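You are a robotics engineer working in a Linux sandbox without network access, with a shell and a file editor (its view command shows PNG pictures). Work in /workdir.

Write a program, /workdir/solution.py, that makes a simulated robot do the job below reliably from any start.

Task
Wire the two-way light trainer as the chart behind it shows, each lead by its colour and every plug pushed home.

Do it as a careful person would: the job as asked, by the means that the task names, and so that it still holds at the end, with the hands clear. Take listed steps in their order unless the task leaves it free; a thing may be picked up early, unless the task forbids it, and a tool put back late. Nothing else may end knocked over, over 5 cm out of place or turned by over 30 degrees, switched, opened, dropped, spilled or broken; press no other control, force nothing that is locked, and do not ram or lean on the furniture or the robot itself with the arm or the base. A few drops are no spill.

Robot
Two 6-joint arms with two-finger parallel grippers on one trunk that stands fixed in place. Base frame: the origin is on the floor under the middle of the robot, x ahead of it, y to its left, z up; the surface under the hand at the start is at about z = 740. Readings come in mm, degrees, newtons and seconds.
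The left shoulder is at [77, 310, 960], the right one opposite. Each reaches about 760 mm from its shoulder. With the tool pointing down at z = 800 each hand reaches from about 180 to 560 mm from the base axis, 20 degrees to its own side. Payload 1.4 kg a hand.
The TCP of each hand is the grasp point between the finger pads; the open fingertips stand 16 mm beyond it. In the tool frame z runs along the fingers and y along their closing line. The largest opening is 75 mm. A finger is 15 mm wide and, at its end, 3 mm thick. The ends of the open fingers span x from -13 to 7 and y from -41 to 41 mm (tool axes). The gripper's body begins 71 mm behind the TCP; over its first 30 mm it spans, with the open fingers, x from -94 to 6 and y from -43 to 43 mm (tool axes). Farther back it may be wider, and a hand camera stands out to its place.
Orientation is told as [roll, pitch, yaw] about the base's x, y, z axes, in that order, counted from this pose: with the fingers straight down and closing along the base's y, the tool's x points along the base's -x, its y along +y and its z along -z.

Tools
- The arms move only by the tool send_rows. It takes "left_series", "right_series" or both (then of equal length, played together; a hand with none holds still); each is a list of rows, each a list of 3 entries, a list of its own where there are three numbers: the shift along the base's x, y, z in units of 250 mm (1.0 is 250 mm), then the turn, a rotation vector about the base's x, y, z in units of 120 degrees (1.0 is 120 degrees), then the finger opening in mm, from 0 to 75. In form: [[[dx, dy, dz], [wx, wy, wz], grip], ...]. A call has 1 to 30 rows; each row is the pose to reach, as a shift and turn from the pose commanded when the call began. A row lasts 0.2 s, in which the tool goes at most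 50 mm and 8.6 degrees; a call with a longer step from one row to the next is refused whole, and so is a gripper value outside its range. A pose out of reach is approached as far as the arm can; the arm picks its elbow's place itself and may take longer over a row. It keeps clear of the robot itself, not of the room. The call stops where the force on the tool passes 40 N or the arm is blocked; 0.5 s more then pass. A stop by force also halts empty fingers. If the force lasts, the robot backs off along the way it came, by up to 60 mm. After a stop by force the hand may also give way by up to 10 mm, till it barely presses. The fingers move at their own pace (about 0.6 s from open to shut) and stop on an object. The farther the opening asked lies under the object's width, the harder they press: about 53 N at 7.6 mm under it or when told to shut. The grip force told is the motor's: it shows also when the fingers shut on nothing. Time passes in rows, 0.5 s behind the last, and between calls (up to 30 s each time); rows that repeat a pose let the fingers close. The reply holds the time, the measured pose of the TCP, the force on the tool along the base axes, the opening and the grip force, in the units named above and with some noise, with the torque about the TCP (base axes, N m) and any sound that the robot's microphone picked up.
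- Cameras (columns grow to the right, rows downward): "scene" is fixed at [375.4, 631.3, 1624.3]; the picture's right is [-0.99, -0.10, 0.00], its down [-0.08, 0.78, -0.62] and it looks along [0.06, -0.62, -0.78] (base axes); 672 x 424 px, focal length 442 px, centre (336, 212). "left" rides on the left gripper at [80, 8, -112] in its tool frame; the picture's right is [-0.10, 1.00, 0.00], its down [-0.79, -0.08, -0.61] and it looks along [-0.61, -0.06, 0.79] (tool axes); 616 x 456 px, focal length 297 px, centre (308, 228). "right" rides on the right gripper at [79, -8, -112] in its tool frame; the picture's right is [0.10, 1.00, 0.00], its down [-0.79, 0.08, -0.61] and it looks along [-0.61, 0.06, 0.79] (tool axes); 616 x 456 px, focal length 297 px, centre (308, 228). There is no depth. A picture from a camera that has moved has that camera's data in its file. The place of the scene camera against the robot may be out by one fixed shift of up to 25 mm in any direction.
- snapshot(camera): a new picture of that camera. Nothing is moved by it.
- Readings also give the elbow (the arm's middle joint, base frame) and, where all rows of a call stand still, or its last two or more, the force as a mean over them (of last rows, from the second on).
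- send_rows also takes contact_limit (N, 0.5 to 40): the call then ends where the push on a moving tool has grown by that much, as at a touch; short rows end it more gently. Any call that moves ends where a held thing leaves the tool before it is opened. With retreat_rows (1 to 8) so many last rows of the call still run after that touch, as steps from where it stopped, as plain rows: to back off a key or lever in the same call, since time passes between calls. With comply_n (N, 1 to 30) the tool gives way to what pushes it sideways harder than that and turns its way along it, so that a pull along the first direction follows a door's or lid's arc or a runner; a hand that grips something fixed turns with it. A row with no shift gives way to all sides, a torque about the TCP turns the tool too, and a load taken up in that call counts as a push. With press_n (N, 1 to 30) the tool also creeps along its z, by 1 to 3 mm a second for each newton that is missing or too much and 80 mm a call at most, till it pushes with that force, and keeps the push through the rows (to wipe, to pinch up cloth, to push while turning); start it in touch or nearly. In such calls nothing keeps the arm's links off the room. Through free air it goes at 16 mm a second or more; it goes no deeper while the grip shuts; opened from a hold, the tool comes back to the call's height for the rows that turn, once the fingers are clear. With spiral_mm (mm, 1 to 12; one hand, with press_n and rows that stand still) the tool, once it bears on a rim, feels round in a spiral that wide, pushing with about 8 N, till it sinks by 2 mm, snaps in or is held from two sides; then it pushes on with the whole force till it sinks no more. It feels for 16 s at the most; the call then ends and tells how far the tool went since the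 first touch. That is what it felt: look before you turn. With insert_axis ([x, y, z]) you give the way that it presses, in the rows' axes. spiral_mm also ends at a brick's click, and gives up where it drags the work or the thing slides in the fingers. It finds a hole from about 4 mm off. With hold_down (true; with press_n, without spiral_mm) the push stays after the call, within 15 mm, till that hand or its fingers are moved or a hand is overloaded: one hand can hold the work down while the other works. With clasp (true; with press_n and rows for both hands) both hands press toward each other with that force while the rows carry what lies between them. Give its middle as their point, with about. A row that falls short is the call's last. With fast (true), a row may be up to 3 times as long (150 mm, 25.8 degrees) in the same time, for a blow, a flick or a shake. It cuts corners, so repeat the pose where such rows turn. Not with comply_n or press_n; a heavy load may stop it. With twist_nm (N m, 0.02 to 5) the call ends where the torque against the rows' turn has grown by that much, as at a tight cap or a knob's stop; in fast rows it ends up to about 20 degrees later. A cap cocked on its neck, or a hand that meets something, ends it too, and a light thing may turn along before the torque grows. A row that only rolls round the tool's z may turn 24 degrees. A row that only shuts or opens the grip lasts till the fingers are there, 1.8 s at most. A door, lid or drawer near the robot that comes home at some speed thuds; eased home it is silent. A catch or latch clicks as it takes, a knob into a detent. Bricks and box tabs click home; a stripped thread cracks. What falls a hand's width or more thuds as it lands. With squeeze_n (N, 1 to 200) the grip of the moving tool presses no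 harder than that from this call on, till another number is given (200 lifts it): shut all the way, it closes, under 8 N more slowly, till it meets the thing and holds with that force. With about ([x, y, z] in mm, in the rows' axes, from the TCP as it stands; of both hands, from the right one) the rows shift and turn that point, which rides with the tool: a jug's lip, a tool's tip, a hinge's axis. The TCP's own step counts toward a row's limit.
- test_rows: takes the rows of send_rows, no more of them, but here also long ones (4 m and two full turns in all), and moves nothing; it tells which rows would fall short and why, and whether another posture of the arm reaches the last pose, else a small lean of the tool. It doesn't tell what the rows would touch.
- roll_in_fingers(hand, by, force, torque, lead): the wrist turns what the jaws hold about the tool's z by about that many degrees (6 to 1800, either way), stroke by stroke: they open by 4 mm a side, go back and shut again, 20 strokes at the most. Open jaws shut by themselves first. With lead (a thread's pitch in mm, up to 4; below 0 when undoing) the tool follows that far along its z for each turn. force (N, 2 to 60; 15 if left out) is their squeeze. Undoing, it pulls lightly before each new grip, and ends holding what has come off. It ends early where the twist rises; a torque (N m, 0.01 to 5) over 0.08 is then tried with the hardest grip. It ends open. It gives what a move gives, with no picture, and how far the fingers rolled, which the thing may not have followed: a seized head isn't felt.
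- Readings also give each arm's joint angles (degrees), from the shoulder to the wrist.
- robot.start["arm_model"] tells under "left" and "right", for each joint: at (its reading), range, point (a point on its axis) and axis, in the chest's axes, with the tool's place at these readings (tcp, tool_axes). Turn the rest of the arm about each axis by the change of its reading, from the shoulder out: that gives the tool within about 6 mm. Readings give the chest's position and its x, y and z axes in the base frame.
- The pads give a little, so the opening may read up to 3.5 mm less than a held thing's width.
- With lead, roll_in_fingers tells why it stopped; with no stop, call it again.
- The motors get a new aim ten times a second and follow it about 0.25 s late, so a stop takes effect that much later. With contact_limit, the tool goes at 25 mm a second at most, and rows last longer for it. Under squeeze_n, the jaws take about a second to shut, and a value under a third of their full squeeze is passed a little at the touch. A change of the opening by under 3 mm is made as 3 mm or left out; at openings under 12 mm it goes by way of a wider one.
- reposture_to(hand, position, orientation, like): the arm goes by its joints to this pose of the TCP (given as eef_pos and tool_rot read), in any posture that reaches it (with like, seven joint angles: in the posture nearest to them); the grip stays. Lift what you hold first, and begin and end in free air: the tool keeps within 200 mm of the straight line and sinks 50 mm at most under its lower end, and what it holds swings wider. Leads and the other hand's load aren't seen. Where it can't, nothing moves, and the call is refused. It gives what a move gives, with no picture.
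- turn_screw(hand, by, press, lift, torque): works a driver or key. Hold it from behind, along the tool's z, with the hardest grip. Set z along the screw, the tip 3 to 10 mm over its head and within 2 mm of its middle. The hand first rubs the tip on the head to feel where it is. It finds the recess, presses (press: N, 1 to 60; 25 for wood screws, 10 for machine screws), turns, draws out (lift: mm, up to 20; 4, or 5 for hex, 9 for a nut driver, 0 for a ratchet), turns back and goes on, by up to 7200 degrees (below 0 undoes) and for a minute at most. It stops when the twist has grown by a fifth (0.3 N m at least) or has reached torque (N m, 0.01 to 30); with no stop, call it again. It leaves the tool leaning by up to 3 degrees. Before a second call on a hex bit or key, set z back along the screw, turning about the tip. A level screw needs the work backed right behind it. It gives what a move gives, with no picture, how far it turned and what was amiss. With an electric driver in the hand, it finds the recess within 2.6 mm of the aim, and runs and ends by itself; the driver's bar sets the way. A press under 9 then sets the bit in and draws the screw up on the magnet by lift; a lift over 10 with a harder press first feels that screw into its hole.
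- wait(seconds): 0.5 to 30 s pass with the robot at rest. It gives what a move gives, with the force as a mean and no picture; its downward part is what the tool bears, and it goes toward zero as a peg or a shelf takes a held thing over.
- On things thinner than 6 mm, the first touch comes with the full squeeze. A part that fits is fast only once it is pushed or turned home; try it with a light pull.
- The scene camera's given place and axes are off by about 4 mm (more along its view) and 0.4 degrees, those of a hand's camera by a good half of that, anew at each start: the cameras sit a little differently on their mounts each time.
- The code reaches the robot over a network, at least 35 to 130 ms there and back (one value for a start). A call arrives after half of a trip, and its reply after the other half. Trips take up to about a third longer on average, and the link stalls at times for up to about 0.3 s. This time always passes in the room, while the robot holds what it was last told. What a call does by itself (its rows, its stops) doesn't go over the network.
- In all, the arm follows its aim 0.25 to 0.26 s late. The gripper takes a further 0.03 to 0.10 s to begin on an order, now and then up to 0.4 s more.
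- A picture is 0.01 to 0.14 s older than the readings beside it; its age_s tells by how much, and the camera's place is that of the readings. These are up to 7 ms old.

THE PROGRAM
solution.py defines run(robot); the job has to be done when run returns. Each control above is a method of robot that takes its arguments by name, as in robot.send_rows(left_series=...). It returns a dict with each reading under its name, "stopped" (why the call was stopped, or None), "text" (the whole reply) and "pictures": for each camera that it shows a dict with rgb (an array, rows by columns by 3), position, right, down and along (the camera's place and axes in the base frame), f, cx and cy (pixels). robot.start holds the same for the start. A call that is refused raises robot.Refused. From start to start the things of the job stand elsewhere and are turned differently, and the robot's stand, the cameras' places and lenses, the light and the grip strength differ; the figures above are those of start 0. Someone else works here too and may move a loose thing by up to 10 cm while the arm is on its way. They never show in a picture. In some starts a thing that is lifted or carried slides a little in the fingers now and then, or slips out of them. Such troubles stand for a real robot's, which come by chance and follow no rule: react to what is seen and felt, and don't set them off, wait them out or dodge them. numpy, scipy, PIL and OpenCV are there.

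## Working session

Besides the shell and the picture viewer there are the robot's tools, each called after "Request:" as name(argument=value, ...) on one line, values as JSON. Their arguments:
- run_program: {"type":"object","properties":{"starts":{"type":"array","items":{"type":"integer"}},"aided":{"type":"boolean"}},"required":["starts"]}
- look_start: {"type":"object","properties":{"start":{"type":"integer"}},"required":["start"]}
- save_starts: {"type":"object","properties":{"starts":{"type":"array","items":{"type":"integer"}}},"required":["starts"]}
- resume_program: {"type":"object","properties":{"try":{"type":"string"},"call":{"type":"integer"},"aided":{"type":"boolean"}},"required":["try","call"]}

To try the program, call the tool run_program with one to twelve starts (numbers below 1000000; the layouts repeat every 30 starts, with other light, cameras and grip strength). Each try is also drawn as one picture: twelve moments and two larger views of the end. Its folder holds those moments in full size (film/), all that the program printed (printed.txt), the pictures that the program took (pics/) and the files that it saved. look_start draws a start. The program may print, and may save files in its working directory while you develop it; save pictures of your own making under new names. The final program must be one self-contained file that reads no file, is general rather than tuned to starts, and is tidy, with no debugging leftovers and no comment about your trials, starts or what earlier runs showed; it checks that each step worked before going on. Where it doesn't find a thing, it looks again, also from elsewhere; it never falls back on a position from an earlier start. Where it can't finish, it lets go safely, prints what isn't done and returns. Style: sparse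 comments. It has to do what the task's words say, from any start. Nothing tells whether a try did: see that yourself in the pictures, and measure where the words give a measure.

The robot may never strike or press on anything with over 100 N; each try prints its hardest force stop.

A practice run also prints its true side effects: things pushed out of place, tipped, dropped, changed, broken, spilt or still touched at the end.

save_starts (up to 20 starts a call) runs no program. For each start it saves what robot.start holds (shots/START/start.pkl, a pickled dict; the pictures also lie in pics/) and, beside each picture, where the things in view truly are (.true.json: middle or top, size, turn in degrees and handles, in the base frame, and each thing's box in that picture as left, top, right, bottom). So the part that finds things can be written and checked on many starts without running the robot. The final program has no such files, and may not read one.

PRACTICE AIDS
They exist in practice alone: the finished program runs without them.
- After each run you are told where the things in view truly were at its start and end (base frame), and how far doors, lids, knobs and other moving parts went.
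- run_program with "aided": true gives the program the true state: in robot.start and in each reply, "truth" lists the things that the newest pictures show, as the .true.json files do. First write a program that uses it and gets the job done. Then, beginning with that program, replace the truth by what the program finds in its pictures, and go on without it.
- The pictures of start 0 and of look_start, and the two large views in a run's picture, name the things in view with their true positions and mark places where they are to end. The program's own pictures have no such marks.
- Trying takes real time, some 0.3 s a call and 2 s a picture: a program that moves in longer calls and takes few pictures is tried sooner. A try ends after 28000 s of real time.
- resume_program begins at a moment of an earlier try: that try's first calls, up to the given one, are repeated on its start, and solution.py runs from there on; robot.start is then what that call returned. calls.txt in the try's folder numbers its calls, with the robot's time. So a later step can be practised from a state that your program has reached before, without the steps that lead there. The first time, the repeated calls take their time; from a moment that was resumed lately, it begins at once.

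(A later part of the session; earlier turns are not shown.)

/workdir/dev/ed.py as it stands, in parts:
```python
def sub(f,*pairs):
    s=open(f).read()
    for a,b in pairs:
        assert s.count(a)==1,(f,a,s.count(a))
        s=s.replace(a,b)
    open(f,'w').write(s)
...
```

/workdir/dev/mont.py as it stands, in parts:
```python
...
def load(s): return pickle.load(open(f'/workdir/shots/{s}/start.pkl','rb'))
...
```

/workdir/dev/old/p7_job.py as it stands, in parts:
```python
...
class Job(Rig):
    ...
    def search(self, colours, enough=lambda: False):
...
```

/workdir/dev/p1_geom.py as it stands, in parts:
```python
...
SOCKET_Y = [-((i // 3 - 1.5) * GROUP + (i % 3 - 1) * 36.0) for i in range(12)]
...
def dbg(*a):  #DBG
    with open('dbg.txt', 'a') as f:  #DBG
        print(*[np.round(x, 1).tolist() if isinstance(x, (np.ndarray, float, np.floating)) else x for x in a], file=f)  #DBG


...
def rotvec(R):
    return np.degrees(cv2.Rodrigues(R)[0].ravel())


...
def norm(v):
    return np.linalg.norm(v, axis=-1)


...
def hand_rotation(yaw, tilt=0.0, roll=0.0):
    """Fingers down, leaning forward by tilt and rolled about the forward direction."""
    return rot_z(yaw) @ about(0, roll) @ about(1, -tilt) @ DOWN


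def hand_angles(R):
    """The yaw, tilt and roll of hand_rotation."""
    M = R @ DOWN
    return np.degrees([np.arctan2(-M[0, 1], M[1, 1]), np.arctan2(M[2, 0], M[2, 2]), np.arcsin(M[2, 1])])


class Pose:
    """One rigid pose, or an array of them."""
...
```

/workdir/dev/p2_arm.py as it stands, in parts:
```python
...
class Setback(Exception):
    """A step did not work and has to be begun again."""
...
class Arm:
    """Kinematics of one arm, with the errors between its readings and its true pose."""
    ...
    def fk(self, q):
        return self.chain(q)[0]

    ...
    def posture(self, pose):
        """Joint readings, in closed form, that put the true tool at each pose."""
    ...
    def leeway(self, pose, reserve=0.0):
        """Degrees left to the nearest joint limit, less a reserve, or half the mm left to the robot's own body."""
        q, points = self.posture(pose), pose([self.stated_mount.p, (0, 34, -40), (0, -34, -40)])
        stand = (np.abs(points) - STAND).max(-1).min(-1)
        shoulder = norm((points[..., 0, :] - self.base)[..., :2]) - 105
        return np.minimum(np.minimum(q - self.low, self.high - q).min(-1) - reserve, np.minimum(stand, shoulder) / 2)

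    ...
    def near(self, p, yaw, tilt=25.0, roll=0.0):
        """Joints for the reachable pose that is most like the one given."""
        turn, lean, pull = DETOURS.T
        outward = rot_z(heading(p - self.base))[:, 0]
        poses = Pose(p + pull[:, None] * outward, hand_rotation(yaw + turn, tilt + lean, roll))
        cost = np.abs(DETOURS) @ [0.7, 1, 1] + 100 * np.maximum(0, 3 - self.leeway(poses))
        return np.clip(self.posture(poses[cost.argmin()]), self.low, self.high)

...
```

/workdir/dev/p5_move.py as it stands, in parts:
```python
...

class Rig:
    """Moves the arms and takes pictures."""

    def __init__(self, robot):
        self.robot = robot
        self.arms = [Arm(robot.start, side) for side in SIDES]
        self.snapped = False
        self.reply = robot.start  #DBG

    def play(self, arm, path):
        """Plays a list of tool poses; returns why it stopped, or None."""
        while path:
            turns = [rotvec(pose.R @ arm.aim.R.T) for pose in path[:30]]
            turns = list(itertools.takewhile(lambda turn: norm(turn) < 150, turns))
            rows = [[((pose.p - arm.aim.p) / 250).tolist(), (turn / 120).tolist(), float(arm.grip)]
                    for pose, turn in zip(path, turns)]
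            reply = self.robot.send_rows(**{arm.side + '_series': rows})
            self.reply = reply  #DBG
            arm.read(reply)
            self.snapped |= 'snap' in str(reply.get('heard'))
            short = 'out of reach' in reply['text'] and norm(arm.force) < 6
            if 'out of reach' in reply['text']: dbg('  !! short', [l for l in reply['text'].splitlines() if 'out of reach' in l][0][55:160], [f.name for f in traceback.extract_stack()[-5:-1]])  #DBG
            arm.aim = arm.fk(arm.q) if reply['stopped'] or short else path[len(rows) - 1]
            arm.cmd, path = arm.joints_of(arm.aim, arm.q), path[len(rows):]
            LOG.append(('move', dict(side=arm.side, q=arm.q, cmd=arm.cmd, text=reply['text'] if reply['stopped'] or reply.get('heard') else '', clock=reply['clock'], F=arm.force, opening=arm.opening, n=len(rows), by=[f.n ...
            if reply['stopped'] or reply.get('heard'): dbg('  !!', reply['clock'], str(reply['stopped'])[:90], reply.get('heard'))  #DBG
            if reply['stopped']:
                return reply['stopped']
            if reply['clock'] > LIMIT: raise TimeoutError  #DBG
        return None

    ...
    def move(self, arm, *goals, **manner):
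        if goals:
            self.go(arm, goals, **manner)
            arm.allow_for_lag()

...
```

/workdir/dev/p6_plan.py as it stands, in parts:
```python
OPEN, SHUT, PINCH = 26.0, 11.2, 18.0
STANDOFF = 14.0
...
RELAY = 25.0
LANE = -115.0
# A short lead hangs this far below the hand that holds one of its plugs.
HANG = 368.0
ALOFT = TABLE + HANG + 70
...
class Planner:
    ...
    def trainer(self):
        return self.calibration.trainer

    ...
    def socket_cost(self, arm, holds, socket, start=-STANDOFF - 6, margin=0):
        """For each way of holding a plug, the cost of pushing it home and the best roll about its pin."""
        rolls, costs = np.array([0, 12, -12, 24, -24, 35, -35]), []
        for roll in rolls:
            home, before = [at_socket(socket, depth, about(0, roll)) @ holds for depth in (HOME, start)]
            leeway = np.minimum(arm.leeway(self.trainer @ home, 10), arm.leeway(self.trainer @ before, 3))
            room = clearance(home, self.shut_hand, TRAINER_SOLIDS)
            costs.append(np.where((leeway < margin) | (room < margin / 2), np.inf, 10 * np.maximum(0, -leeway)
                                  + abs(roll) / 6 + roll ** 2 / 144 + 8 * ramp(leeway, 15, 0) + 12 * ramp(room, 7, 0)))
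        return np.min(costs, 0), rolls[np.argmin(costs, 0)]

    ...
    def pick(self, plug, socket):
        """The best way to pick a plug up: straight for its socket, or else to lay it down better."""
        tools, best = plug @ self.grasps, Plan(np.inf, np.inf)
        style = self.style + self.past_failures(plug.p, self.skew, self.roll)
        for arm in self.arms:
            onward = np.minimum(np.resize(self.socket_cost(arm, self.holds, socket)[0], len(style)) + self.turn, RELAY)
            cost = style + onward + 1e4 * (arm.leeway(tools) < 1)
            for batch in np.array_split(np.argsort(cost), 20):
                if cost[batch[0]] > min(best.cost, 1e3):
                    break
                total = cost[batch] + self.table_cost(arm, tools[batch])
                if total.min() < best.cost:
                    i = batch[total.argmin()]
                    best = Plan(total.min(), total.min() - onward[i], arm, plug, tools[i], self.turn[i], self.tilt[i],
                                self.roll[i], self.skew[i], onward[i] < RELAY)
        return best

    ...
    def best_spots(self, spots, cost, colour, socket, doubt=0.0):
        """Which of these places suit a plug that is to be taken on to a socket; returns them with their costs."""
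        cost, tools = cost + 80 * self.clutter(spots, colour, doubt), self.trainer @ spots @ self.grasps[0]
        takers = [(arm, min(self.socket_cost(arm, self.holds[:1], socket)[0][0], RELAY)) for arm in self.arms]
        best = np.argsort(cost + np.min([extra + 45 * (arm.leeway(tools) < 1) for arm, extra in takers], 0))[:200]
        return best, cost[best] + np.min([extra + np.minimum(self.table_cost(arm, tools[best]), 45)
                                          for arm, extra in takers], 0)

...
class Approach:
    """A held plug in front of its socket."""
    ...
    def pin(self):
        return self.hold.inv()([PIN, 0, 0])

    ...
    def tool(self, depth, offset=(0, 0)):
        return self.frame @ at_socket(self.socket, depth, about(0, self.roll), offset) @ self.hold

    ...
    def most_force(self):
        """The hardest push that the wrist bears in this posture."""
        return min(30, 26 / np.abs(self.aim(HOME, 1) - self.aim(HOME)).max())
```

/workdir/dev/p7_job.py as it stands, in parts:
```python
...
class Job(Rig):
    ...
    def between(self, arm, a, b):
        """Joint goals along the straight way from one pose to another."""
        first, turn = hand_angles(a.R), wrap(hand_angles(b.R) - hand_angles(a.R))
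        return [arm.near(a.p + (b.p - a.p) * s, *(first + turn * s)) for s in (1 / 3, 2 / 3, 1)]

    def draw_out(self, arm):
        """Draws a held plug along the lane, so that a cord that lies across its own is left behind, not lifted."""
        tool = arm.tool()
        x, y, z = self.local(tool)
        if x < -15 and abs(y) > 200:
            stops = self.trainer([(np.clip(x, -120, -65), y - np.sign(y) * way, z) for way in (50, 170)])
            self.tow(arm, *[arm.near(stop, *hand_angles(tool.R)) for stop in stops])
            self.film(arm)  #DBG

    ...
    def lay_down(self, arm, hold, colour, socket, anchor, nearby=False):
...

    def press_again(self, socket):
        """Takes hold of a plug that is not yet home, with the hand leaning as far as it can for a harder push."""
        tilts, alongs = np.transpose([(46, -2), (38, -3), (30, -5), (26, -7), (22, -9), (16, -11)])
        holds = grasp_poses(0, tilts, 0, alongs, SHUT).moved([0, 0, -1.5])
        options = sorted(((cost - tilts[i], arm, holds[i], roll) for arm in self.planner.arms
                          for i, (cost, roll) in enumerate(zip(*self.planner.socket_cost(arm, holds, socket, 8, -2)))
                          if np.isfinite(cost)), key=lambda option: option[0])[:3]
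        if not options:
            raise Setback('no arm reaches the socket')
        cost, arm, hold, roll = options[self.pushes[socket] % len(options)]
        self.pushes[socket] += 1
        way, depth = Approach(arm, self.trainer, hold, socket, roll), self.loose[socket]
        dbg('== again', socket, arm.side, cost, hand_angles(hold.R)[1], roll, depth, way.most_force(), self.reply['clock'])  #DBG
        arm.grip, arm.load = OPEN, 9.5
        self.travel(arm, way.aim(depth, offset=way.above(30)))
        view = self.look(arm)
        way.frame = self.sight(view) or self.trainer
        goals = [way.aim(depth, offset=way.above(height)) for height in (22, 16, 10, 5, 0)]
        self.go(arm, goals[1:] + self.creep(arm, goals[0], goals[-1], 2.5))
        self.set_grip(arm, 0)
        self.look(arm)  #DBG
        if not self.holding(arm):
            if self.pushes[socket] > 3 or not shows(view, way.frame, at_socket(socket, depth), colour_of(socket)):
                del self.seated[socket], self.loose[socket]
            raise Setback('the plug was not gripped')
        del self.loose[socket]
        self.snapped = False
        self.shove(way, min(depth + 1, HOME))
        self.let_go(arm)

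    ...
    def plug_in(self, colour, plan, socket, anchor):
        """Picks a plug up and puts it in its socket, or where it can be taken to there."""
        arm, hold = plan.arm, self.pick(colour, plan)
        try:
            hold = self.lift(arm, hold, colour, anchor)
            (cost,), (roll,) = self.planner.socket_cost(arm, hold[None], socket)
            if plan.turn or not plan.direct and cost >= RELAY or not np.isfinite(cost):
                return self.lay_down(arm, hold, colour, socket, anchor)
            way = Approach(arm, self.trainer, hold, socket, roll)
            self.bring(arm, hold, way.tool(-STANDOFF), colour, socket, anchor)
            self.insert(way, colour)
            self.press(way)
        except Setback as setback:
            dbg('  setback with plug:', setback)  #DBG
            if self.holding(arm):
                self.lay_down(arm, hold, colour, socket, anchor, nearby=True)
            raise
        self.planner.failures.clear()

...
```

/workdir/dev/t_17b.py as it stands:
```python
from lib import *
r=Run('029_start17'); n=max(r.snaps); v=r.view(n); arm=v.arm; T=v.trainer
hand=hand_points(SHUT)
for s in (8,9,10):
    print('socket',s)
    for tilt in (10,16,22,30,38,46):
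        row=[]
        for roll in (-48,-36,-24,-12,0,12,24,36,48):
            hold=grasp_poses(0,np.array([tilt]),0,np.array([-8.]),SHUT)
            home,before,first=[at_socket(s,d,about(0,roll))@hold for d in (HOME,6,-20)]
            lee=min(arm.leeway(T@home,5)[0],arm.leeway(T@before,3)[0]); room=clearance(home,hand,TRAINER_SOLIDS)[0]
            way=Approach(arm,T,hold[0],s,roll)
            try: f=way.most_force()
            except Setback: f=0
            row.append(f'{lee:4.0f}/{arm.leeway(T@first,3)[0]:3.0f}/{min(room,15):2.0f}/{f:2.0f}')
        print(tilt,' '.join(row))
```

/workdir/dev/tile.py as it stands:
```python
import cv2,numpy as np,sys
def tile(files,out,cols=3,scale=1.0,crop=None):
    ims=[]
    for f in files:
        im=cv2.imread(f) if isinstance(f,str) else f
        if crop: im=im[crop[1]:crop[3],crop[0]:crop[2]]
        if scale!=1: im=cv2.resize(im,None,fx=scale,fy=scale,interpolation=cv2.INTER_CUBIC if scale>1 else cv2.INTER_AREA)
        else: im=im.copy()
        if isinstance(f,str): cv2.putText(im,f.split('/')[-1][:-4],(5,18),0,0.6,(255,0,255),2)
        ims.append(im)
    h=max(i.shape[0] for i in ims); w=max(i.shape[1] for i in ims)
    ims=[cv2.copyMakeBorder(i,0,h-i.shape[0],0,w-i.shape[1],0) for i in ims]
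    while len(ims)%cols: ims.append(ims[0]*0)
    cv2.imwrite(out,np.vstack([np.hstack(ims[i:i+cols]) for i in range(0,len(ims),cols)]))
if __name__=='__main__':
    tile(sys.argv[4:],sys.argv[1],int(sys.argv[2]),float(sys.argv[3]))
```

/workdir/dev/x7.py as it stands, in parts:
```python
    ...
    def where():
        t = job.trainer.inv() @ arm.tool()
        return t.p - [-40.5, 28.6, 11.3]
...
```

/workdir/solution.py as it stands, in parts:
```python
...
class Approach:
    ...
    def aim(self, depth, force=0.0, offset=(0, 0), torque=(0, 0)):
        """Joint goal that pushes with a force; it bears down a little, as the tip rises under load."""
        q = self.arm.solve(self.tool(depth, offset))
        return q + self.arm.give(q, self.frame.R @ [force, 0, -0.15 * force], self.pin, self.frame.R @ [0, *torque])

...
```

```bash
cd /workdir/dev && cat cfg.sh mk.sh; sed -n 1,75p p1_geom.py; cat lib.py | head -70
```

```text
#!/bin/bash
# cfg.sh LIMIT ONLY FILM
cd /workdir/dev; sed -i "s/^LOG, LIMIT, ONLY, FILM = .*/LOG, LIMIT, ONLY, FILM = [], $1, $2, $3  #DBG/" p1_geom.py; ./mk.sh
#!/bin/bash
# usage: mk.sh parts... -> solution.py
cd /workdir/dev; cat p[1-9]*_*.py > ../solution.py; python3 -m py_compile ../solution.py && wc -l ../solution.py
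"""Wire the two-way light trainer: find each plug, pick it up and push it into its socket."""
import collections
import itertools
import pickle, time, traceback  #DBG

import cv2
import numpy as np
from scipy.ndimage import uniform_filter1d
from scipy.optimize import least_squares, minimize

TABLE = 740.0
SIDES = ('left', 'right')

# Trainer frame: origin in the middle of the socket row, x into the panel, y left, z up.
SOCKET_HEIGHT = 40.0
GROUP = 126.0
SOCKET_Y = [-((i // 3 - 1.5) * GROUP + (i % 3 - 1) * 36.0) for i in range(12)]
SOCKET_LABELS = 'PE N L COM 1 2 1 2 COM L N PE'.split()
CHART = {'green': (0, 11), 'blue': (1, 10), 'brown': (2, 3),
         'black': (4, 6), 'grey': (5, 7), 'orange': (8, 9)}
LONG, SHORT = ('green', 'blue'), ('brown', 'black', 'grey', 'orange')
CORD_LENGTH = {'green': 580.0, 'blue': 510.0, **dict.fromkeys(SHORT, 300.0)}
TABLE_EDGE = -182.0
YELLOW_LABEL = np.array([52.0, 189.0, 34.0])

# Plug frame: origin in the middle of the body, x along the pin.
BODY, HALF, PIN, TAIL = 15.0, 6.0, 31.0, 24.0
HOME, LATCH = 14.3, 12.6

DOWN = np.diag([-1.0, 1.0, -1.0])
LOG, LIMIT, ONLY, FILM = [], 2200, (), False  #DBG
cv2.setNumThreads(1)  #DBG
def dbg(*a):  #DBG
    with open('dbg.txt', 'a') as f:  #DBG
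        print(*[np.round(x, 1).tolist() if isinstance(x, (np.ndarray, float, np.floating)) else x for x in a], file=f)  #DBG


def rot(degrees):
    return cv2.Rodrigues(np.radians(np.asarray(degrees, float)))[0]


def rotvec(R):
    return np.degrees(cv2.Rodrigues(R)[0].ravel())


def about(axis, degrees):
    angle = np.radians(degrees)
    i, j = (axis + 1) % 3, (axis + 2) % 3
    R = np.zeros(np.shape(angle) + (3, 3))
    R[..., axis, axis] = 1
    R[..., i, i] = R[..., j, j] = np.cos(angle)
    R[..., j, i], R[..., i, j] = np.sin(angle), -np.sin(angle)
    return R


def rot_z(degrees):
    return about(2, degrees)


def wrap(degrees):
    return (degrees + 180.0) % 360.0 - 180.0


def heading(v):
    return np.degrees(np.arctan2(v[..., 1], v[..., 0]))


def direction(degrees):
    return rot_z(degrees)[..., 0]


def norm(v):
    return np.linalg.norm(v, axis=-1)


import json,sys,os,glob
PARTS=[p for p in sorted(os.listdir('/workdir/dev')) if p[0]=='p' and p[1].isdigit() and p.endswith('.py')]
for _p in PARTS: exec(compile(open('/workdir/dev/'+_p).read(),'/workdir/dev/'+_p,'exec'))
np.set_printoptions(precision=1,suppress=True,linewidth=170)
def dbg(*a): pass
class Run:
    def __init__(s,name):
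        s.dir=glob.glob(f'/workdir/runs/*{name}')[-1]
        s.log,s.start=pickle.load(open(s.dir+'/log.pkl','rb'))
        s.snaps={e['n']:e for t,e in s.log if t=='snap'}
        s.files=sorted((f for f in glob.glob(s.dir+'/pics/*.png') if not f.split('/')[-1].startswith('000') and 'scene' not in f),key=lambda f:int(f.split('/')[-1].split('_')[0]))
        s.arms={x:Arm(s.start,x) for x in SIDES}
    def view(s,n,final=False):
        import copy
        e=s.snaps[n]; a=copy.copy(s.arms[e['side']]); a.errors=e['errors']; a.mount_shift=e['shift']; a.opening=e['opening']; a.q=e['q']
        v=View(a,{**e['picture'],'rgb':cv2.imread(s.files[n-1])[...,::-1].copy()}); v.truth=e['truth']; v.n=n; v.entry=e
        v.trainer=Pose(e['place'][:3],rot_z(e['place'][3])); return v
    def sheet(s,ns,cols=3,scale=0.8,out='/workdir/dev/t.png'):
        ims=[]
        for n in ns:
            im=cv2.imread(s.files[n-1])[::-1,::-1].copy(); cv2.putText(im,str(n),(5,22),0,0.8,(255,0,255),2); ims.append(im)
        tile(ims,out,cols,scale)
def zoomed(v,cam,centre,half=60,z=5):
    u,w=cam.project(np.array(centre,float))
    M=np.array([[z,0,(half-u)*z],[0,z,(half-w)*z]])
    im=cv2.warpAffine(np.ascontiguousarray(v.rgb[...,::-1]),M,(2*half*z,2*half*z),flags=cv2.INTER_CUBIC)
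    return im,Camera(cam.pose,cam.f*z,cam.centre*z+M[:,2])
def outline(im,cam,solids,pose,col):
    for s in solids: cv2.polylines(im,[cv2.convexHull((cam.project(pose(s))*16).astype(np.int32))],True,col,1,cv2.LINE_AA,4)
from tile import tile
```

```bash
cd /workdir/dev && cat > x_body.py <<'EOF'


def run(robot):
    rig = Rig(robot); arm = rig.arms[1]
    rig.move(arm, arm.near(np.array([300., -520, 880]), -45, 10), straight=False)
    rng = np.random.default_rng(0); out = []
    while len(out) < 900:
        pose = Pose([rng.uniform(150, 330), rng.uniform(-600, -380), rng.uniform(750, 830)], hand_rotation(rng.uniform(-110, 15), rng.uniform(0, 50), rng.uniform(-45, 45)))
        q = arm.posture(pose)
        if np.minimum(q - arm.low, arm.high - q).min() < 3 or not -12 < arm.leeway(pose) < 8: continue
        row = [((pose.p - arm.aim.p) / 250).tolist(), (rotvec(pose.R @ arm.aim.R.T) / 120).tolist(), 26.0]
        r = robot.test_rows(right_series=[row])
        if len(out) < 3: print({k: str(v)[:400] for k, v in r.items()})
        out.append((pose.p, pose.R, q, r['text']))
    pickle.dump((out, {**robot.start, 'pictures': {k: {**p, 'rgb': None} for k, p in robot.start['pictures'].items()}}), open('body.pkl', 'wb'))
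EOF
cat p1_geom.py p2_arm.py p3_face.py p4_plug.py p4b_hand.py p5_move.py x_body.py > ../solution.py
```

```text
(no output)
```

Request:
run_program(starts=[47], aided=true)

```text
start 47: the program ran to its end; ended at 90 s after 901 calls; force stops 0; side effects: none; picture: runs/031_start47/film.png
truly, at the start (base frame, mm): brown patch lead middle [743.0, -177.0, 743.0]; brown plug middle [691.0, -269.0, 746.0], turned 138.0 degrees; brown plug middle [657.0, -238.0, 746.0], turned 138.0 degrees; black patch lead middle [151.0, -754.0, 743.0]; black plug middle [211.0, -667.0, 746.0], turned -48.0 degrees; black plug middle [242.0, -701.0, 746.0], turned -48.0 degrees; grey patch lead middle [623.0, -79.0, 743.0]; grey plug middle [627.0, -184.0, 746.0], turned 169.0 degrees; grey plug middle [581.0, -176.0, 746.0], turned 169.0 degrees; orange patch lead middle [82.0, -694.0, 743.0]; orange plug middle [149.0, -612.0, 746.0], turned -52.0 degrees; orange plug middle [177.0, -649.0, 746.0], turned -52.0 degrees; blue patch lead middle [175.0, -515.0, 742.0]; blue plug middle [271.0, -393.0, 746.0], turned -46.0 degrees; blue plug middle [302.0, -426.0, 746.0], turned -46.0 degrees; green patch lead middle [622.0, -143.0, 745.0]
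truly, at the end (base frame, mm): brown patch lead middle [743.0, -177.0, 743.0]; brown plug middle [691.0, -269.0, 746.0], turned 138.0 degrees; brown plug middle [657.0, -238.0, 746.0], turned 138.0 degrees; black patch lead middle [151.0, -754.0, 743.0]; black plug middle [211.0, -667.0, 746.0], turned -48.0 degrees; black plug middle [242.0, -701.0, 746.0], turned -48.0 degrees; grey patch lead middle [623.0, -79.0, 743.0]; grey plug middle [627.0, -184.0, 746.0], turned 169.0 degrees; grey plug middle [581.0, -176.0, 746.0], turned 169.0 degrees; orange patch lead middle [82.0, -694.0, 743.0]; orange plug middle [149.0, -612.0, 746.0], turned -52.0 degrees; orange plug middle [177.0, -649.0, 746.0], turned -52.0 degrees; blue patch lead middle [175.0, -515.0, 742.0]; blue plug middle [271.0, -393.0, 746.0], turned -46.0 degrees; blue plug middle [302.0, -426.0, 746.0], turned -46.0 degrees; green patch lead middle [622.0, -143.0, 745.0]
{'stopped': 'None', 'text': 'every row is in reach', 'every row is in reach': '', 'truth': "[{'name': 'brown patch lead', 'centre': [743.0, -177.0, 743.0], 'corners': [[793.0, -142.0, 742.0], [770.0, -122.0, 742.0], [677.0, -215.0, 746.0], [711.0, -246.0, 746.0]], 'top_z': 746.0}, {'name': 'brown plug', 'centre': [691.0, -269.0, 746.0], 'size': [12.0, 12.0, 46.0], 'yaw': 138.0, 'tilt': 90, 'foot_top_z': [740.0, 752.0]}, {'name': 'brown plug', 'centre': [657.0, -238.0, 746.0], 'size': [12", 'pictures': '{}'}
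{'stopped': 'None', 'text': 'every row is in reach', 'every row is in reach': '', 'truth': "[{'name': 'brown patch lead', 'centre': [743.0, -177.0, 743.0], 'corners': [[793.0, -142.0, 742.0], [770.0, -122.0, 742.0], [677.0, -215.0, 746.0], [711.0, -246.0, 746.0]], 'top_z': 746.0}, {'name': 'brown plug', 'centre': [691.0, -269.0, 746.0], 'size': [12.0, 12.0, 46.0], 'yaw': 138.0, 'tilt': 90, 'foot_top_z': [740.0, 752.0]}, {'name': 'brown plug', 'centre': [657.0, -238.0, 746.0], 'size': [12", 'pictures': '{}'}
{'stopped': 'None', 'text': "right hand would fall short: row 1 (row 1: the arm would meet the robot's body; short by 40.0 mm and 10.0 degrees; no clear posture reaches the last pose from here; it does with the tool turned by [-8.0, 12.0, -4.0] degrees about the base axes)", 'right hand would fall short': "row 1 (row 1: the arm would meet the robot's body; short by 40.0 mm and 10.0 degrees; no clear posture reaches the last pose from here; it does with the tool turned by [-8.0, 12.0, -4.0] degrees about the base axes)", 'truth': "[{'name': 'brown patch lead', 'centre': [743.0, -177.0, 743.0], 'corners': [[793.0, -142.0, 742.0], [770.0, -122.0, 742.0], [677.0, -215.0, 746.0], [711.0, -246.0, 746.0]], 'top_z': 746.0}, {'name': 'brown plug', 'centre': [691.0, -269.0, 746.0], 'size': [12.0, 12.0, 46.0], 'yaw': 138.0, 'tilt': 90, 'foot_top_z': [740.0, 752.0]}, {'name': 'brown plug', 'centre': [657.0, -238.0, 746.0], 'size': [12", 'pictures': '{}'}
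```

```bash
cd /workdir/dev && ./mk.sh && cat > t_body.py <<'EOF'
from lib import *
import re
out,start=pickle.load(open('../runs/031_start47/body.pkl','rb')); arm=Arm(start,'right')
P=Pose(np.array([o[0] for o in out]),np.array([o[1] for o in out]))
short=np.array([float(re.search(r'short by ([\d.]+)',o[3]).group(1)) if 'short' in o[3] else 0 for o in out])
body=np.array(['body' in o[3] for o in out]); print(len(out),(short>0).sum(),body.sum())
lee=arm.leeway(P)
for lo in range(-12,8,2):
    m=(lee>=lo)&(lee<lo+2); print(lo,m.sum(),body[m].mean().round(2),short[m&body].mean().round(1) if (m&body).any() else '')
cam=P([arm.stated_mount.p])[:,0]
import matplotlib; matplotlib.use('Agg'); import matplotlib.pyplot as plt
f,a=plt.subplots(1,3,figsize=(16,6))
for ax,(i,j) in zip(a,((0,1),(0,2),(1,2))):
    ax.scatter(cam[~body,i],cam[~body,j],c='g',s=8); ax.scatter(cam[body,i],cam[body,j],c=short[body],cmap='autumn_r',s=8); ax.grid()
plt.tight_layout(); plt.savefig('t.png',dpi=80)
EOF
python3 t_body.py
```

```text
1913 ../solution.py
900 309 309
-12 38 0.89 28.9
-10 47 0.85 26.2
-8 63 0.89 22.7
-6 73 0.75 18.2
-4 77 0.65 15.9
-2 80 0.34 22.7
0 87 0.23 24.5
2 111 0.08 35.3
4 162 0.08 26.3
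6 162 0.03 20.8Traceback (most recent call last):
  File "/workdir/dev/t_body.py", line 11, in <module>
    import matplotlib; matplotlib.use('Agg'); import matplotlib.pyplot as plt
    ^^^^^^^^^^^^^^^^^
ModuleNotFoundError: No module named 'matplotlib'
```

```bash
cd /workdir/dev && cat > t_body.py <<'EOF'
from lib import *
import re
out,start=pickle.load(open('../runs/031_start47/body.pkl','rb')); arm=Arm(start,'right')
P=Pose(np.array([o[0] for o in out]),np.array([o[1] for o in out]))
short=np.array([float(re.search(r'short by ([\d.]+)',o[3]).group(1)) if 'short' in o[3] else 0 for o in out])
body=np.array(['body' in o[3] for o in out]); final=np.array(['no clear posture' in o[3] for o in out])
print(body.sum(),final.sum()); print(collections.Counter(re.sub(r'[-\d.]+','',o[3])[60:200] for o in out))
lee=arm.leeway(P)
for lo in range(-12,8,2):
    m=(lee>=lo)&(lee<lo+2); print(lo,m.sum(),final[m].mean().round(2),end=' | ')
print()
def sd(pts,c):
    g=np.abs(pts)-c; return norm(np.maximum(g,0))+np.minimum(g.max(-1),0)
def model(x,K):
    c=x[:3]; s=x[3:].reshape(K,4)
    return (sd(P(s[:,:3]),c)-s[:,3]).min(-1)
rng=np.random.default_rng(0)
for K in (2,3,4):
    best=None
    for t in range(6):
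        x0=np.r_[160,415,840,np.array([[*arm.stated_mount.p,32],[0,0,-60,45],[0,0,-120,45],[40,0,-110,35]])[:K].ravel()]+rng.normal(0,6,3+4*K)
        x=x0
        for w in (4,1.5):
            f=minimize(lambda x:np.logaddexp(0,np.where(final,1,-1)*model(x,K)/w).sum()+1e-4*((x-x0)**2).sum(),x,method='L-BFGS-B'); x=f.x
        if best is None or f.fun<best.fun: best=f
    d=model(best.x,K); print(K,round(best.fun,1),((d<0)!=final).sum(),best.x[:3],best.x[3:].reshape(K,4).round().tolist(), np.sort(d[(d<0)!=final])[[0,1,-2,-1]] if ((d<0)!=final).sum()>1 else '')
print(arm.stated_mount.p)
EOF
python3 t_body.py
```

```text
309 300
Counter({'': 591, "the robot's body; short by  mm and  degrees; no clear posture reaches the last pose from here; it does with the tool turned by [, , ] degree": 261, "the robot's body; short by  mm and  degrees; no clear posture reaches the last pose from here)": 39, "the robot's body; short by  mm and  degrees; another posture of the arm reaches the last pose)": 9})
-12 38 0.89 | -10 47 0.85 | -8 63 0.89 | -6 73 0.75 | -4 77 0.62 | -2 80 0.34 | 0 87 0.22 | 2 111 0.06 | 4 162 0.06 | 6 162 0.02 | 
2 254.6 60 [150.7 419.3 844.3] [[87.0, -8.0, -119.0, 29.0], [-57.0, 1.0, -45.0, 91.0]] [-23.5 -18.2  12.1  12.8]
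3 249.5 57 [150.7 419.1 843.9] [[88.0, -8.0, -119.0, 29.0], [-57.0, 1.0, -45.0, 91.0], [-19.0, -13.0, -110.0, 60.0]] [-23.3 -18.3  12.1  12.8]
4 249.3 58 [153.5 421.4 844.9] [[89.0, -7.0, -119.0, 26.0], [-57.0, 1.0, -45.0, 88.0], [-4.0, -1.0, -127.0, 40.0], [73.0, -12.0, -109.0, 24.0]] [-23.4 -18.   12.3  12.7]
[  80.8   -8.7 -111.5]
```

```bash
cd /workdir/dev && cat > t_body2.py <<'EOF'
from lib import *
import re
out,start=pickle.load(open('../runs/031_start47/body.pkl','rb')); arm=Arm(start,'right')
P=Pose(np.array([o[0] for o in out]),np.array([o[1] for o in out]))
final=np.array(['no clear posture' in o[3] for o in out])
cam=P([[87,-8,-119.]])[:,0]
def sd(pts,c):
    g=np.abs(pts)-c; return norm(np.maximum(g,0))+np.minimum(g.max(-1),0)
d=sd(cam,[150.7,419.3,844.3])-29
ims=[]
for z0,z1 in ((700,820),(820,850),(850,865),(865,880),(880,900),(900,1000)):
    im=np.full((400,400,3),255,np.uint8)
    for g in range(0,400,100): cv2.line(im,(g,0),(g,400),(200,200,200)); cv2.line(im,(0,g),(400,g),(200,200,200))
    for c,f in zip(cam,final):
        if z0<=c[2]<z1: cv2.circle(im,(int((c[0]-50)*2),int((-c[1]-300)*2)),3,(0,0,255) if f else (0,160,0),-1)
    cv2.putText(im,f'{z0}-{z1}',(5,20),0,0.6,(0,0,0),1); ims.append(im)
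tile(ims,'t.png',3,1.0)
bad=np.nonzero(final&(d>8))[0]
for i in bad[:14]: print(cam[i],P.p[i],hand_angles(P.R[i]),round(d[i]),out[i][2])
EOF
python3 t_body2.py
```

```text
[ 204.6 -316.4  881.3] [ 229.1 -429.8  790.1] [-87.1  14.8   6.7] 36 [-41.2  -1.  154.3  11.7  96.   45.9]
[ 237.2 -313.5  896.1] [ 195.4 -418.8  801.5] [-83.5   6.5 -33.7] 72 [-29.7  24.9 127.4  52.2 114.7  57.2]
[  52.9 -492.2  852.2] [ 180.8 -491.2  778.6] [-6.  23.5  4.9] 44 [-65.2   8.5 147.8  15.3  67.5 -56.5]
[  77.1 -510.8  811.8] [ 209.  -471.6  758.3] [14.6 32.7 -3.4] 62 [-61.4  11.  156.    0.9  59.2 -73.6]
[  78.7 -514.1  911.9] [ 156.4 -436.5  813.2] [10.6  1.8 28.2] 87 [-54.2  19.9 129.4  55.8  76.8 -67.4]
[ 197.3 -318.9  867.4] [ 158.8 -455.7  827.5] [-102.    38.   -24.4] 23 [-30.2   4.1 144.9  40.3 133.4  67. ]
[ 246.8 -348.9  898.4] [ 194.  -435.5  791. ] [-104.1    4.9  -19.8] 81 [-44.3  18.9 133.   43.  104.1  60.8]
[  41.2 -464.6  859.9] [ 158.3 -501.4  777.9] [-20.5  20.1  -1.1] 19 [-66.3   4.6 152.6   7.8  76.5 -44.2]
[ 218.  -262.6  842.6] [ 185.7 -392.2  779.6] [-94.4  27.1 -26.4] 38 [-16.8  17.7 143.2  39.  122.   76.9]
[  48.7 -464.2  826.3] [ 190.1 -447.   787.7] [-3.4 35.8 23.5] 16 [-72.6  14.  145.3  28.   48.6 -64.3]
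[  52.3 -513.5  908.8] [ 168.5 -492.7  820.1] [13.2 16.9 -9.3] 85 [-60.1  -8.8 151.8  23.3  76.4 -73.1]
[ 232.7 -249.1  837. ] [ 194.9 -387.6  802.7] [-97.1  38.4 -42.3] 53 [ -7.4  32.1 127.9  62.2 128.6  89.7]
[  71.  -467.5  891.3] [ 167.  -430.3  785.5] [-9.5  0.7 22.6] 38 [-55.5  19.4 136.2  40.5  74.  -48.1]
[  43.8 -498.3  892.3] [ 153.8 -438.2  814.2] [-3.8  9.7 36.3] 63 [-66.9  23.6 127.3  58.3  65.5 -66.4]
```

View /workdir/dev/t.png

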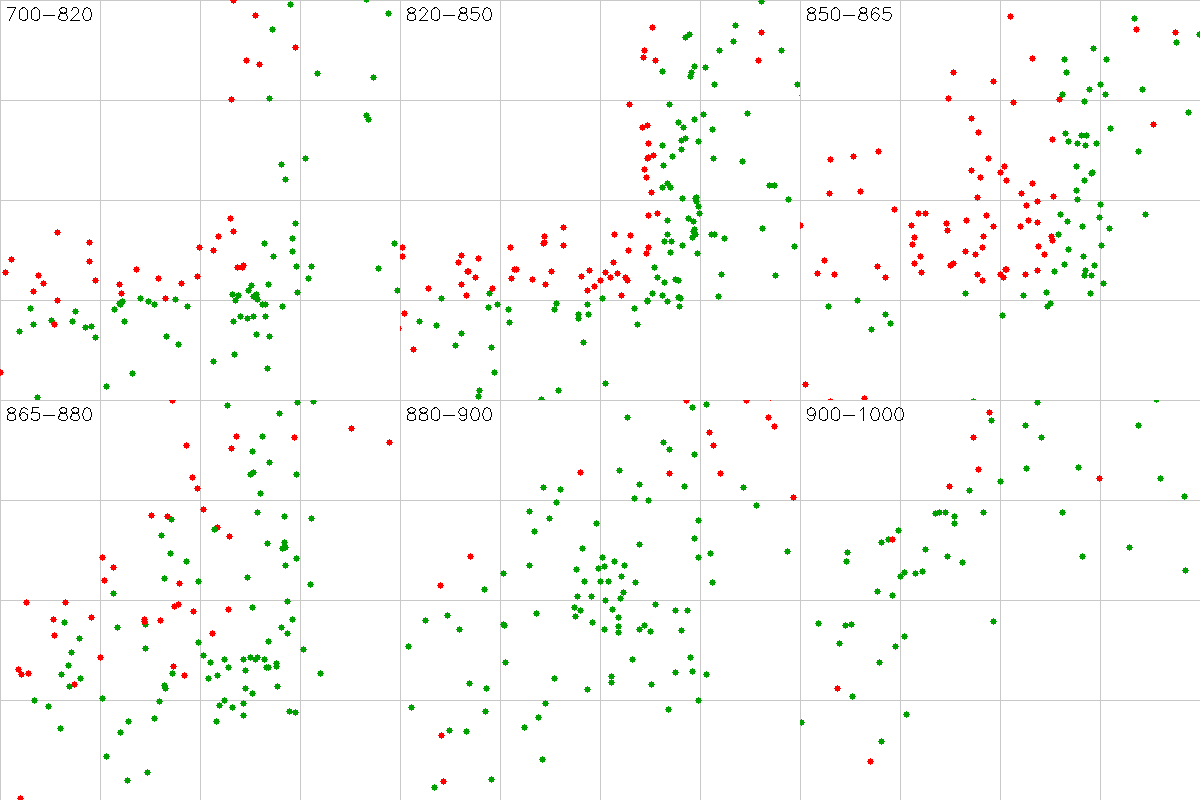

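```bash
cd /workdir/dev && cat > t_body.py <<'EOF'
from lib import *
import re
out,start=pickle.load(open('../runs/031_start47/body.pkl','rb')); arm=Arm(start,'right')
P=Pose(np.array([o[0] for o in out]),np.array([o[1] for o in out])); Q=np.array([o[2] for o in out])
final=np.array(['no clear posture' in o[3] for o in out])
def sd(pts,c):
    g=np.abs(pts)-c; return norm(np.maximum(g,0))+np.minimum(g.max(-1),0)
def model(x,K):
    c=x[:3]; s=x[3:].reshape(K,4)
    return (sd(P(s[:,:3]),c)-s[:,3]).min(-1)
rng=np.random.default_rng(0); use=Q[:,2]<142
for K in (2,3):
    best=None
    for t in range(6):
        x0=np.r_[151,419,844,np.array([[87,-8,-119,29],[0,0,-10,47],[0,0,-70,45]])[:K].ravel()]+rng.normal(0,2,3+4*K)
        x=x0
        for w in (1.5,.7):
            f=minimize(lambda x:np.logaddexp(0,np.where(final,1,-1)*model(x,K)/w)[use].sum()+1e-3*((x-x0)**2).sum(),x,method='L-BFGS-B'); x=f.x
        if best is None or f.fun<best.fun: best=f
    d=model(best.x,K); print(K,round(best.fun,1),((d<0)!=final)[use].sum(),best.x[:3],best.x[3:].reshape(K,4).round().tolist(), np.sort(d[use&((d<0)!=final)])[[0,1,-2,-1]])
m=(d>2)&~use
im=np.full((500,900,3),255,np.uint8)
for q,f in zip(Q[m],final[m]):
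    cv2.circle(im,(int((q[2]-140)*20),int((q[3]+30)*4)),3,(0,0,255) if f else (0,160,0),-1)
    cv2.circle(im,(450+int((q[2]-140)*20),int((q[5]+120)*2)),3,(0,0,255) if f else (0,160,0),-1)
cv2.imwrite('t.png',im)
for i in np.nonzero(m&final)[0][:22]: print(Q[i].round(),round(d[i]),(P[i]([87,-8,-119.])-arm.base).round())
print((m&~final).sum())
EOF
python3 t_body.py
```

```text
2 81.5 15 [169.  442.7 865.9] [[82.0, -10.0, -126.0, 10.0], [-46.0, 1.0, -18.0, 55.0]] [-8.  -3.2  6.9  7.3]
3 81.5 16 [169.9 443.5 868.7] [[82.0, -10.0, -129.0, 9.0], [-46.0, 1.0, -18.0, 54.0], [-19.0, -4.0, -70.0, 22.0]] [-7.8 -3.2  6.7  7.3]
[-41.  -1. 154.  12.  96.  46.] 10 [145. -16. -38.]
[-65.   8. 148.  15.  68. -57.] 16 [  -7. -192.  -67.]
[-61.  11. 156.   1.  59. -74.] 14 [  17. -211. -107.]
[-66.   5. 153.   8.  76. -44.] 15 [ -19. -164.  -59.]
[-69.  -4. 155.   6.  74. -10.] 3 [  23. -101.  -49.]
[-49.   6. 153.   7.  96. -55.] 13 [  12. -191.  -26.]
[-75.  -1. 148.  26.  65. -45.] 8 [ -32. -148.  -34.]
[-47.   9. 155.   4.  74.  26.] 5 [106. -24. -45.]
[-80.  13. 145.  23.  58. -17.] 5 [   3. -101.  -44.]
[-34.  11. 148.   6. 113.  -3.] 3 [ 80. -92. -49.]
[-72.   5. 150.  12.  59.  -2.] 9 [ 42. -90. -40.]
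[-41.  -2. 155.  23.  71. -54.] 5 [  27. -142.  -47.]
[-44.  -0. 152.  16.  94. -54.] 6 [  25. -180.   -9.]
[-16.  19. 145.  11.  99. -26.] 4 [ 104. -105.  -47.]
[  4.  21. 147.  22. 128.  17.] 4 [ 76.   1. -46.]
[-17.  15. 153.  -3. 140.  31.] 2 [ 120.  -32. -107.]
[-44.   2. 149.  19. 104.  48.] 9 [150. -37. -36.]
[-66.  18. 143.  16.  87.  -3.] 3 [  36. -109.  -48.]
[-50.  -5. 152.  21.  69.  14.] 20 [ 79. -35.  -3.]
[-47.  -1. 149.  27.  67.   4.] 22 [ 65. -43.   0.]
[-42.  -4. 151.  28.  81.  17.] 6 [ 77. -18.   5.]
[-30.  -1. 155.  13. 124.  65.] 3 [171. -16. -76.]
297
```

```bash
cd /workdir/dev && mkdir -p old/b31 && cp p[1-9]*_*.py old/b31/ && cat ed.py && python3 - <<'EOF'
from ed import sub, between
sub('p5_move.py','''    def play(self, arm, path):
        """Plays a list of tool poses; returns why it stopped, or None."""
        while path:
            turns = [rotvec(pose.R @ arm.aim.R.T) for pose in path[:30]]
            turns = list(itertools.takewhile(lambda turn: norm(turn) < 150, turns))
            rows = [[((pose.p - arm.aim.p) / 250).tolist(), (turn / 120).tolist(), float(arm.grip)]
                    for pose, turn in zip(path, turns)]
''','''    def reaches(self, arm, q):
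        """Asks the robot, without moving it, whether a joint goal keeps the hand clear of its own body."""
        return 'no clear posture' not in self.robot.test_rows(**{arm.side + '_series': [row(arm, arm.fk(q))]})['text']

    def play(self, arm, path):
        """Plays a list of tool poses; returns why it stopped, or None."""
        while path:
            rows = list(itertools.takewhile(lambda entries: norm(entries[1]) < 1.25, (row(arm, pose) for pose in path[:30])))
''')
sub('p5_move.py','''class Rig:''','''def row(arm, pose):
    return [((pose.p - arm.aim.p) / 250).tolist(), (rotvec(pose.R @ arm.aim.R.T) / 120).tolist(), float(arm.grip)]


class Rig:''')
sub('p6_plan.py','''        """For each way of holding a plug, the cost of pushing it home and the best roll about its pin."""
        rolls, costs = np.array([0, 12, -12, 24, -24, 35, -35]), []
        for roll in rolls:''','''        """The cost of pushing a plug home, for each roll about its pin and each way of holding it."""
        costs = []
        for roll in ROLLS:''')
sub('p6_plan.py','''        return np.min(costs, 0), rolls[np.argmin(costs, 0)]''','''        return np.array(costs)''')
sub('p6_plan.py','''self.socket_cost(arm, self.holds, socket)[0], len''','''self.socket_cost(arm, self.holds, socket).min(0), len''')
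sub('p6_plan.py','''self.socket_cost(arm, self.holds[:1], socket)[0][0], RELAY''','''self.socket_cost(arm, self.holds[:1], socket).min(), RELAY''')
sub('p6_plan.py','''LANE = -115.0
''','''LANE = -115.0
ROLLS = (0, 12, -12, 24, -24, 35, -35, 45, -45)
''')
sub('p7_job.py','''    def press_again(self, socket):''','''    def approach(self, arm, hold, socket, start=-STANDOFF - 6, margin=0):
        """The best approach to a socket from a depth on, and its cost."""
        for cost, roll in sorted(zip(self.planner.socket_cost(arm, hold[None], socket, start, margin)[:, 0], ROLLS)):
            way = Approach(arm, self.trainer, hold, socket, roll)
            if np.isfinite(cost) and all(self.reaches(arm, arm.posture(way.tool(start, (y, -2)))) for y in (-3, 3)):
                return way, cost
        return None, np.inf

    def press_again(self, socket):''')
between('p7_job.py','''        options = sorted(((cost - tilts[i]''','''        arm.grip, arm.load = OPEN, 9.5
''','''        options = [(cost - tilt, way) for arm in self.planner.arms for i, tilt in enumerate(tilts)
                   for way, cost in [self.approach(arm, holds[i], socket, 4, -2)] if way]
        if not options:
            raise Setback('no arm reaches the socket')
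        _, way = sorted(options, key=lambda option: option[0])[self.pushes[socket] % min(3, len(options))]
        arm, depth = way.arm, self.loose[socket]
        self.pushes[socket] += 1
        dbg('== again', socket, arm.side, _, hand_angles(way.hold.R)[1], way.roll, depth, way.most_force(), self.reply['clock'])  #DBG
''')
sub('p7_job.py','''            (cost,), (roll,) = self.planner.socket_cost(arm, hold[None], socket)
            if plan.turn or not plan.direct and cost >= RELAY or not np.isfinite(cost):
                return self.lay_down(arm, hold, colour, socket, anchor)
            way = Approach(arm, self.trainer, hold, socket, roll)
''','''            way, cost = self.approach(arm, hold, socket)
            if plan.turn or not way or not plan.direct and cost >= RELAY:
                return self.lay_down(arm, hold, colour, socket, anchor)
''')
sub('p7_job.py','''            stops = self.trainer([(np.clip(x, -120, -65), y - np.sign(y) * way, z) for way in (50, 170)])
''','''            taken = any(SOCKET_Y[socket] * np.sign(y) > abs(y) - 220 for socket in self.seated)
            stops = self.trainer([(LANE if taken else np.clip(x, LANE, -65), y - np.sign(y) * way, z) for way in (50, 170)])
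''')
EOF
grep -n "def press_again" -A22 p7_job.py
```

```text
def sub(f,*pairs):
    s=open(f).read()
    for a,b in pairs:
        assert s.count(a)==1,(f,a,s.count(a))
        s=s.replace(a,b)
    open(f,'w').write(s)
def between(f,a,b,new):
    s=open(f).read(); i=s.index(a); j=s.index(b,i); open(f,'w').write(s[:i]+new+s[j:])
468:    def press_again(self, socket):
469-        """Takes hold of a plug that is not yet home, with the hand leaning as far as it can for a harder push."""
470-        tilts, alongs = np.transpose([(46, -2), (38, -3), (30, -5), (26, -7), (22, -9), (16, -11)])
471-        holds = grasp_poses(0, tilts, 0, alongs, SHUT).moved([0, 0, -1.5])
472-        options = sorted(((cost - tilts[i], arm, holds[i], roll) for arm in self.planner.arms
473-                          for i, (cost, roll) in enumerate(zip(*self.planner.socket_cost(arm, holds, socket, 8, -2)))
474-                          if np.isfinite(cost)), key=lambda option: option[0])[:3]
475-        if not options:
476-            raise Setback('no arm reaches the socket')
477-        cost, arm, hold, roll = options[self.pushes[socket] % len(options)]
478-        self.pushes[socket] += 1
479-        way, depth = Approach(arm, self.trainer, hold, socket, roll), self.loose[socket]
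480-        dbg('== again', socket, arm.side, cost, hand_angles(hold.R)[1], roll, depth, way.most_force(), self.reply['clock'])  #DBG
481-        arm.grip, arm.load = OPEN, 9.5
482-        self.travel(arm, way.aim(depth, offset=way.above(30)))
483-        view = self.look(arm)
484-        way.frame = self.sight(view) or self.trainer
485-        goals = [way.aim(depth, offset=way.above(height)) for height in (22, 16, 10, 5, 0)]
486-        self.go(arm, goals[1:] + self.creep(arm, goals[0], goals[-1], 2.5))
487-        self.set_grip(arm, 0)
488-        self.look(arm)  #DBG
489-        if not self.holding(arm):
490-            if self.pushes[socket] > 3 or not shows(view, way.frame, at_socket(socket, depth), colour_of(socket)):Traceback (most recent call last):
  File "<stdin>", line 2, in <module>
  File "/workdir/dev/ed.py", line 3, in sub
    for a,b in pairs:
        ^^^
ValueError: too many values to unpack (expected 2)
```

```bash
cd /workdir/dev && cat >> ed.py <<'EOF'
def rep(f,a,b): sub(f,(a,b))
EOF
python3 - <<'EOF'
from ed import rep as sub, between
sub('p5_move.py','''    def play(self, arm, path):
        """Plays a list of tool poses; returns why it stopped, or None."""
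        while path:
            turns = [rotvec(pose.R @ arm.aim.R.T) for pose in path[:30]]
            turns = list(itertools.takewhile(lambda turn: norm(turn) < 150, turns))
            rows = [[((pose.p - arm.aim.p) / 250).tolist(), (turn / 120).tolist(), float(arm.grip)]
                    for pose, turn in zip(path, turns)]
''','''    def reaches(self, arm, tool):
        """Whether the robot, asked without moving it, finds a pose clear of its own body."""
        rows = {arm.side + '_series': [row(arm, arm.fk(arm.posture(tool)))]}
        return arm.leeway(tool) > 10 or 'no clear posture' not in self.robot.test_rows(**rows)['text']

    def play(self, arm, path):
        """Plays a list of tool poses; returns why it stopped, or None."""
        while path:
            rows = list(itertools.takewhile(lambda entries: norm(entries[1]) < 1.25, (row(arm, pose) for pose in path[:30])))
''')
sub('p5_move.py','''class Rig:''','''def row(arm, pose):
    return [((pose.p - arm.aim.p) / 250).tolist(), (rotvec(pose.R @ arm.aim.R.T) / 120).tolist(), float(arm.grip)]


class Rig:''')
sub('p6_plan.py','''        """For each way of holding a plug, the cost of pushing it home and the best roll about its pin."""
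        rolls, costs = np.array([0, 12, -12, 24, -24, 35, -35]), []
        for roll in rolls:''','''        """The cost of pushing a plug home, for each roll about its pin and each way of holding it."""
        costs = []
        for roll in ROLLS:''')
sub('p6_plan.py','''        return np.min(costs, 0), rolls[np.argmin(costs, 0)]''','''        return np.array(costs)''')
sub('p6_plan.py','''self.socket_cost(arm, self.holds, socket)[0], len''','''self.socket_cost(arm, self.holds, socket).min(0), len''')
sub('p6_plan.py','''self.socket_cost(arm, self.holds[:1], socket)[0][0], RELAY''','''self.socket_cost(arm, self.holds[:1], socket).min(), RELAY''')
sub('p6_plan.py','''LANE = -115.0
''','''LANE = -115.0
ROLLS = (0, 12, -12, 24, -24, 35, -35, 45, -45)
''')
sub('p7_job.py','''    def press_again(self, socket):''','''    def approach(self, arm, hold, socket, start=-STANDOFF - 6, margin=0):
        """The best approach to a socket from a depth on, and its cost."""
        for cost, roll in sorted(zip(self.planner.socket_cost(arm, hold[None], socket, start, margin)[:, 0], ROLLS)):
            way = Approach(arm, self.trainer, hold, socket, roll)
            if np.isfinite(cost) and all(self.reaches(arm, way.tool(start, (y, -2))) for y in (-3, 3)):
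                return way, cost
        return None, np.inf

    def press_again(self, socket):''')
between('p7_job.py','''        options = sorted(((cost - tilts[i]''','''        arm.grip, arm.load = OPEN, 9.5
''','''        options = [(cost - tilt, way) for arm in self.planner.arms for i, tilt in enumerate(tilts)
                   for way, cost in [self.approach(arm, holds[i], socket, 4, -2)] if way]
        if not options:
            raise Setback('no arm reaches the socket')
        _, way = sorted(options, key=lambda option: option[0])[self.pushes[socket] % min(3, len(options))]
        arm, depth = way.arm, self.loose[socket]
        self.pushes[socket] += 1
        dbg('== again', socket, arm.side, _, hand_angles(way.hold.R)[1], way.roll, depth, way.most_force(), self.reply['clock'])  #DBG
''')
sub('p7_job.py','''            (cost,), (roll,) = self.planner.socket_cost(arm, hold[None], socket)
            if plan.turn or not plan.direct and cost >= RELAY or not np.isfinite(cost):
                return self.lay_down(arm, hold, colour, socket, anchor)
            way = Approach(arm, self.trainer, hold, socket, roll)
''','''            way, cost = self.approach(arm, hold, socket)
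            if plan.turn or not way or not plan.direct and cost >= RELAY:
                return self.lay_down(arm, hold, colour, socket, anchor)
''')
sub('p7_job.py','''            stops = self.trainer([(np.clip(x, -120, -65), y - np.sign(y) * way, z) for way in (50, 170)])
''','''            taken = any(SOCKET_Y[socket] * np.sign(y) > abs(y) - 220 for socket in self.seated)
            stops = self.trainer([(LANE if taken else np.clip(x, LANE, -65), y - np.sign(y) * way, z) for way in (50, 170)])
''')
EOF
./mk.sh; grep -n "\brow\b" p[1-9]*.py | cut -c1-140; python3 t_17b.py; ls ../runs | grep -c start; ls ../runs | grep "start17\|start47"
```

```text
1927 ../solution.py
p1_geom.py:14:# Trainer frame: origin in the middle of the socket row, x into the panel, y left, z up.
p3_face.py:81:        _, best, _, (col, row) = cv2.minMaxLoc(match)
p3_face.py:82:        return best, camera.at(camera.pose.moved([0, col - reach[0], row - reach[1]]))
p4_plug.py:223:        points = [self.POINTS[int(row), int(col)] for (col, row), area in zip(middles, stats[:, 4]) if 30 < area < 330]
p5_move.py:34:def row(arm, pose):
p5_move.py:49:        rows = {arm.side + '_series': [row(arm, arm.fk(arm.posture(tool)))]}
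p5_move.py:55:            rows = list(itertools.takewhile(lambda entries: norm(entries[1]) < 1.25, (row(arm, pose) for pose in path[:30])))
95
015_start17
020_start17
021_start17
022_start17
023_start17
024_start17
025_start17
029_start17
030_start47
031_start47Traceback (most recent call last):
  File "/workdir/dev/t_17b.py", line 2, in <module>
    r=Run('029_start17'); n=max(r.snaps); v=r.view(n); arm=v.arm; T=v.trainer
                                            ~~~~~~^^^
  File "/workdir/dev/lib.py", line 16, in view
    v=View(a,{**e['picture'],'rgb':cv2.imread(s.files[n-1])[...,::-1].copy()}); v.truth=e['truth']; v.n=n; v.entry=e
                                              ~~~~~~~^^^^^
IndexError: list index out of range
```

```bash
cd /workdir/dev && sed -i 's/def row(arm, pose)/def row_to(arm, pose)/; s/\[row(arm, arm.fk/[row_to(arm, arm.fk/; s/lambda entries: norm(entries\[1\]) < 1.25, (row(arm, pose)/lambda row: norm(row[1]) < 1.25, (row_to(arm, pose)/' p5_move.py && ./cfg.sh 2600 "()" False && grep -n "row_to" ../solution.py | cut -c1-150; df -h /workdir | tail -1
```

```text
1927 ../solution.py
894:def row_to(arm, pose):
909:        rows = {arm.side + '_series': [row_to(arm, arm.fk(arm.posture(tool)))]}
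915:            rows = list(itertools.takewhile(lambda row: norm(row[1]) < 1.25, (row_to(arm, pose) for pose in path[:30])))
/dev/vda        252G  1.9G   80G   3% /
```

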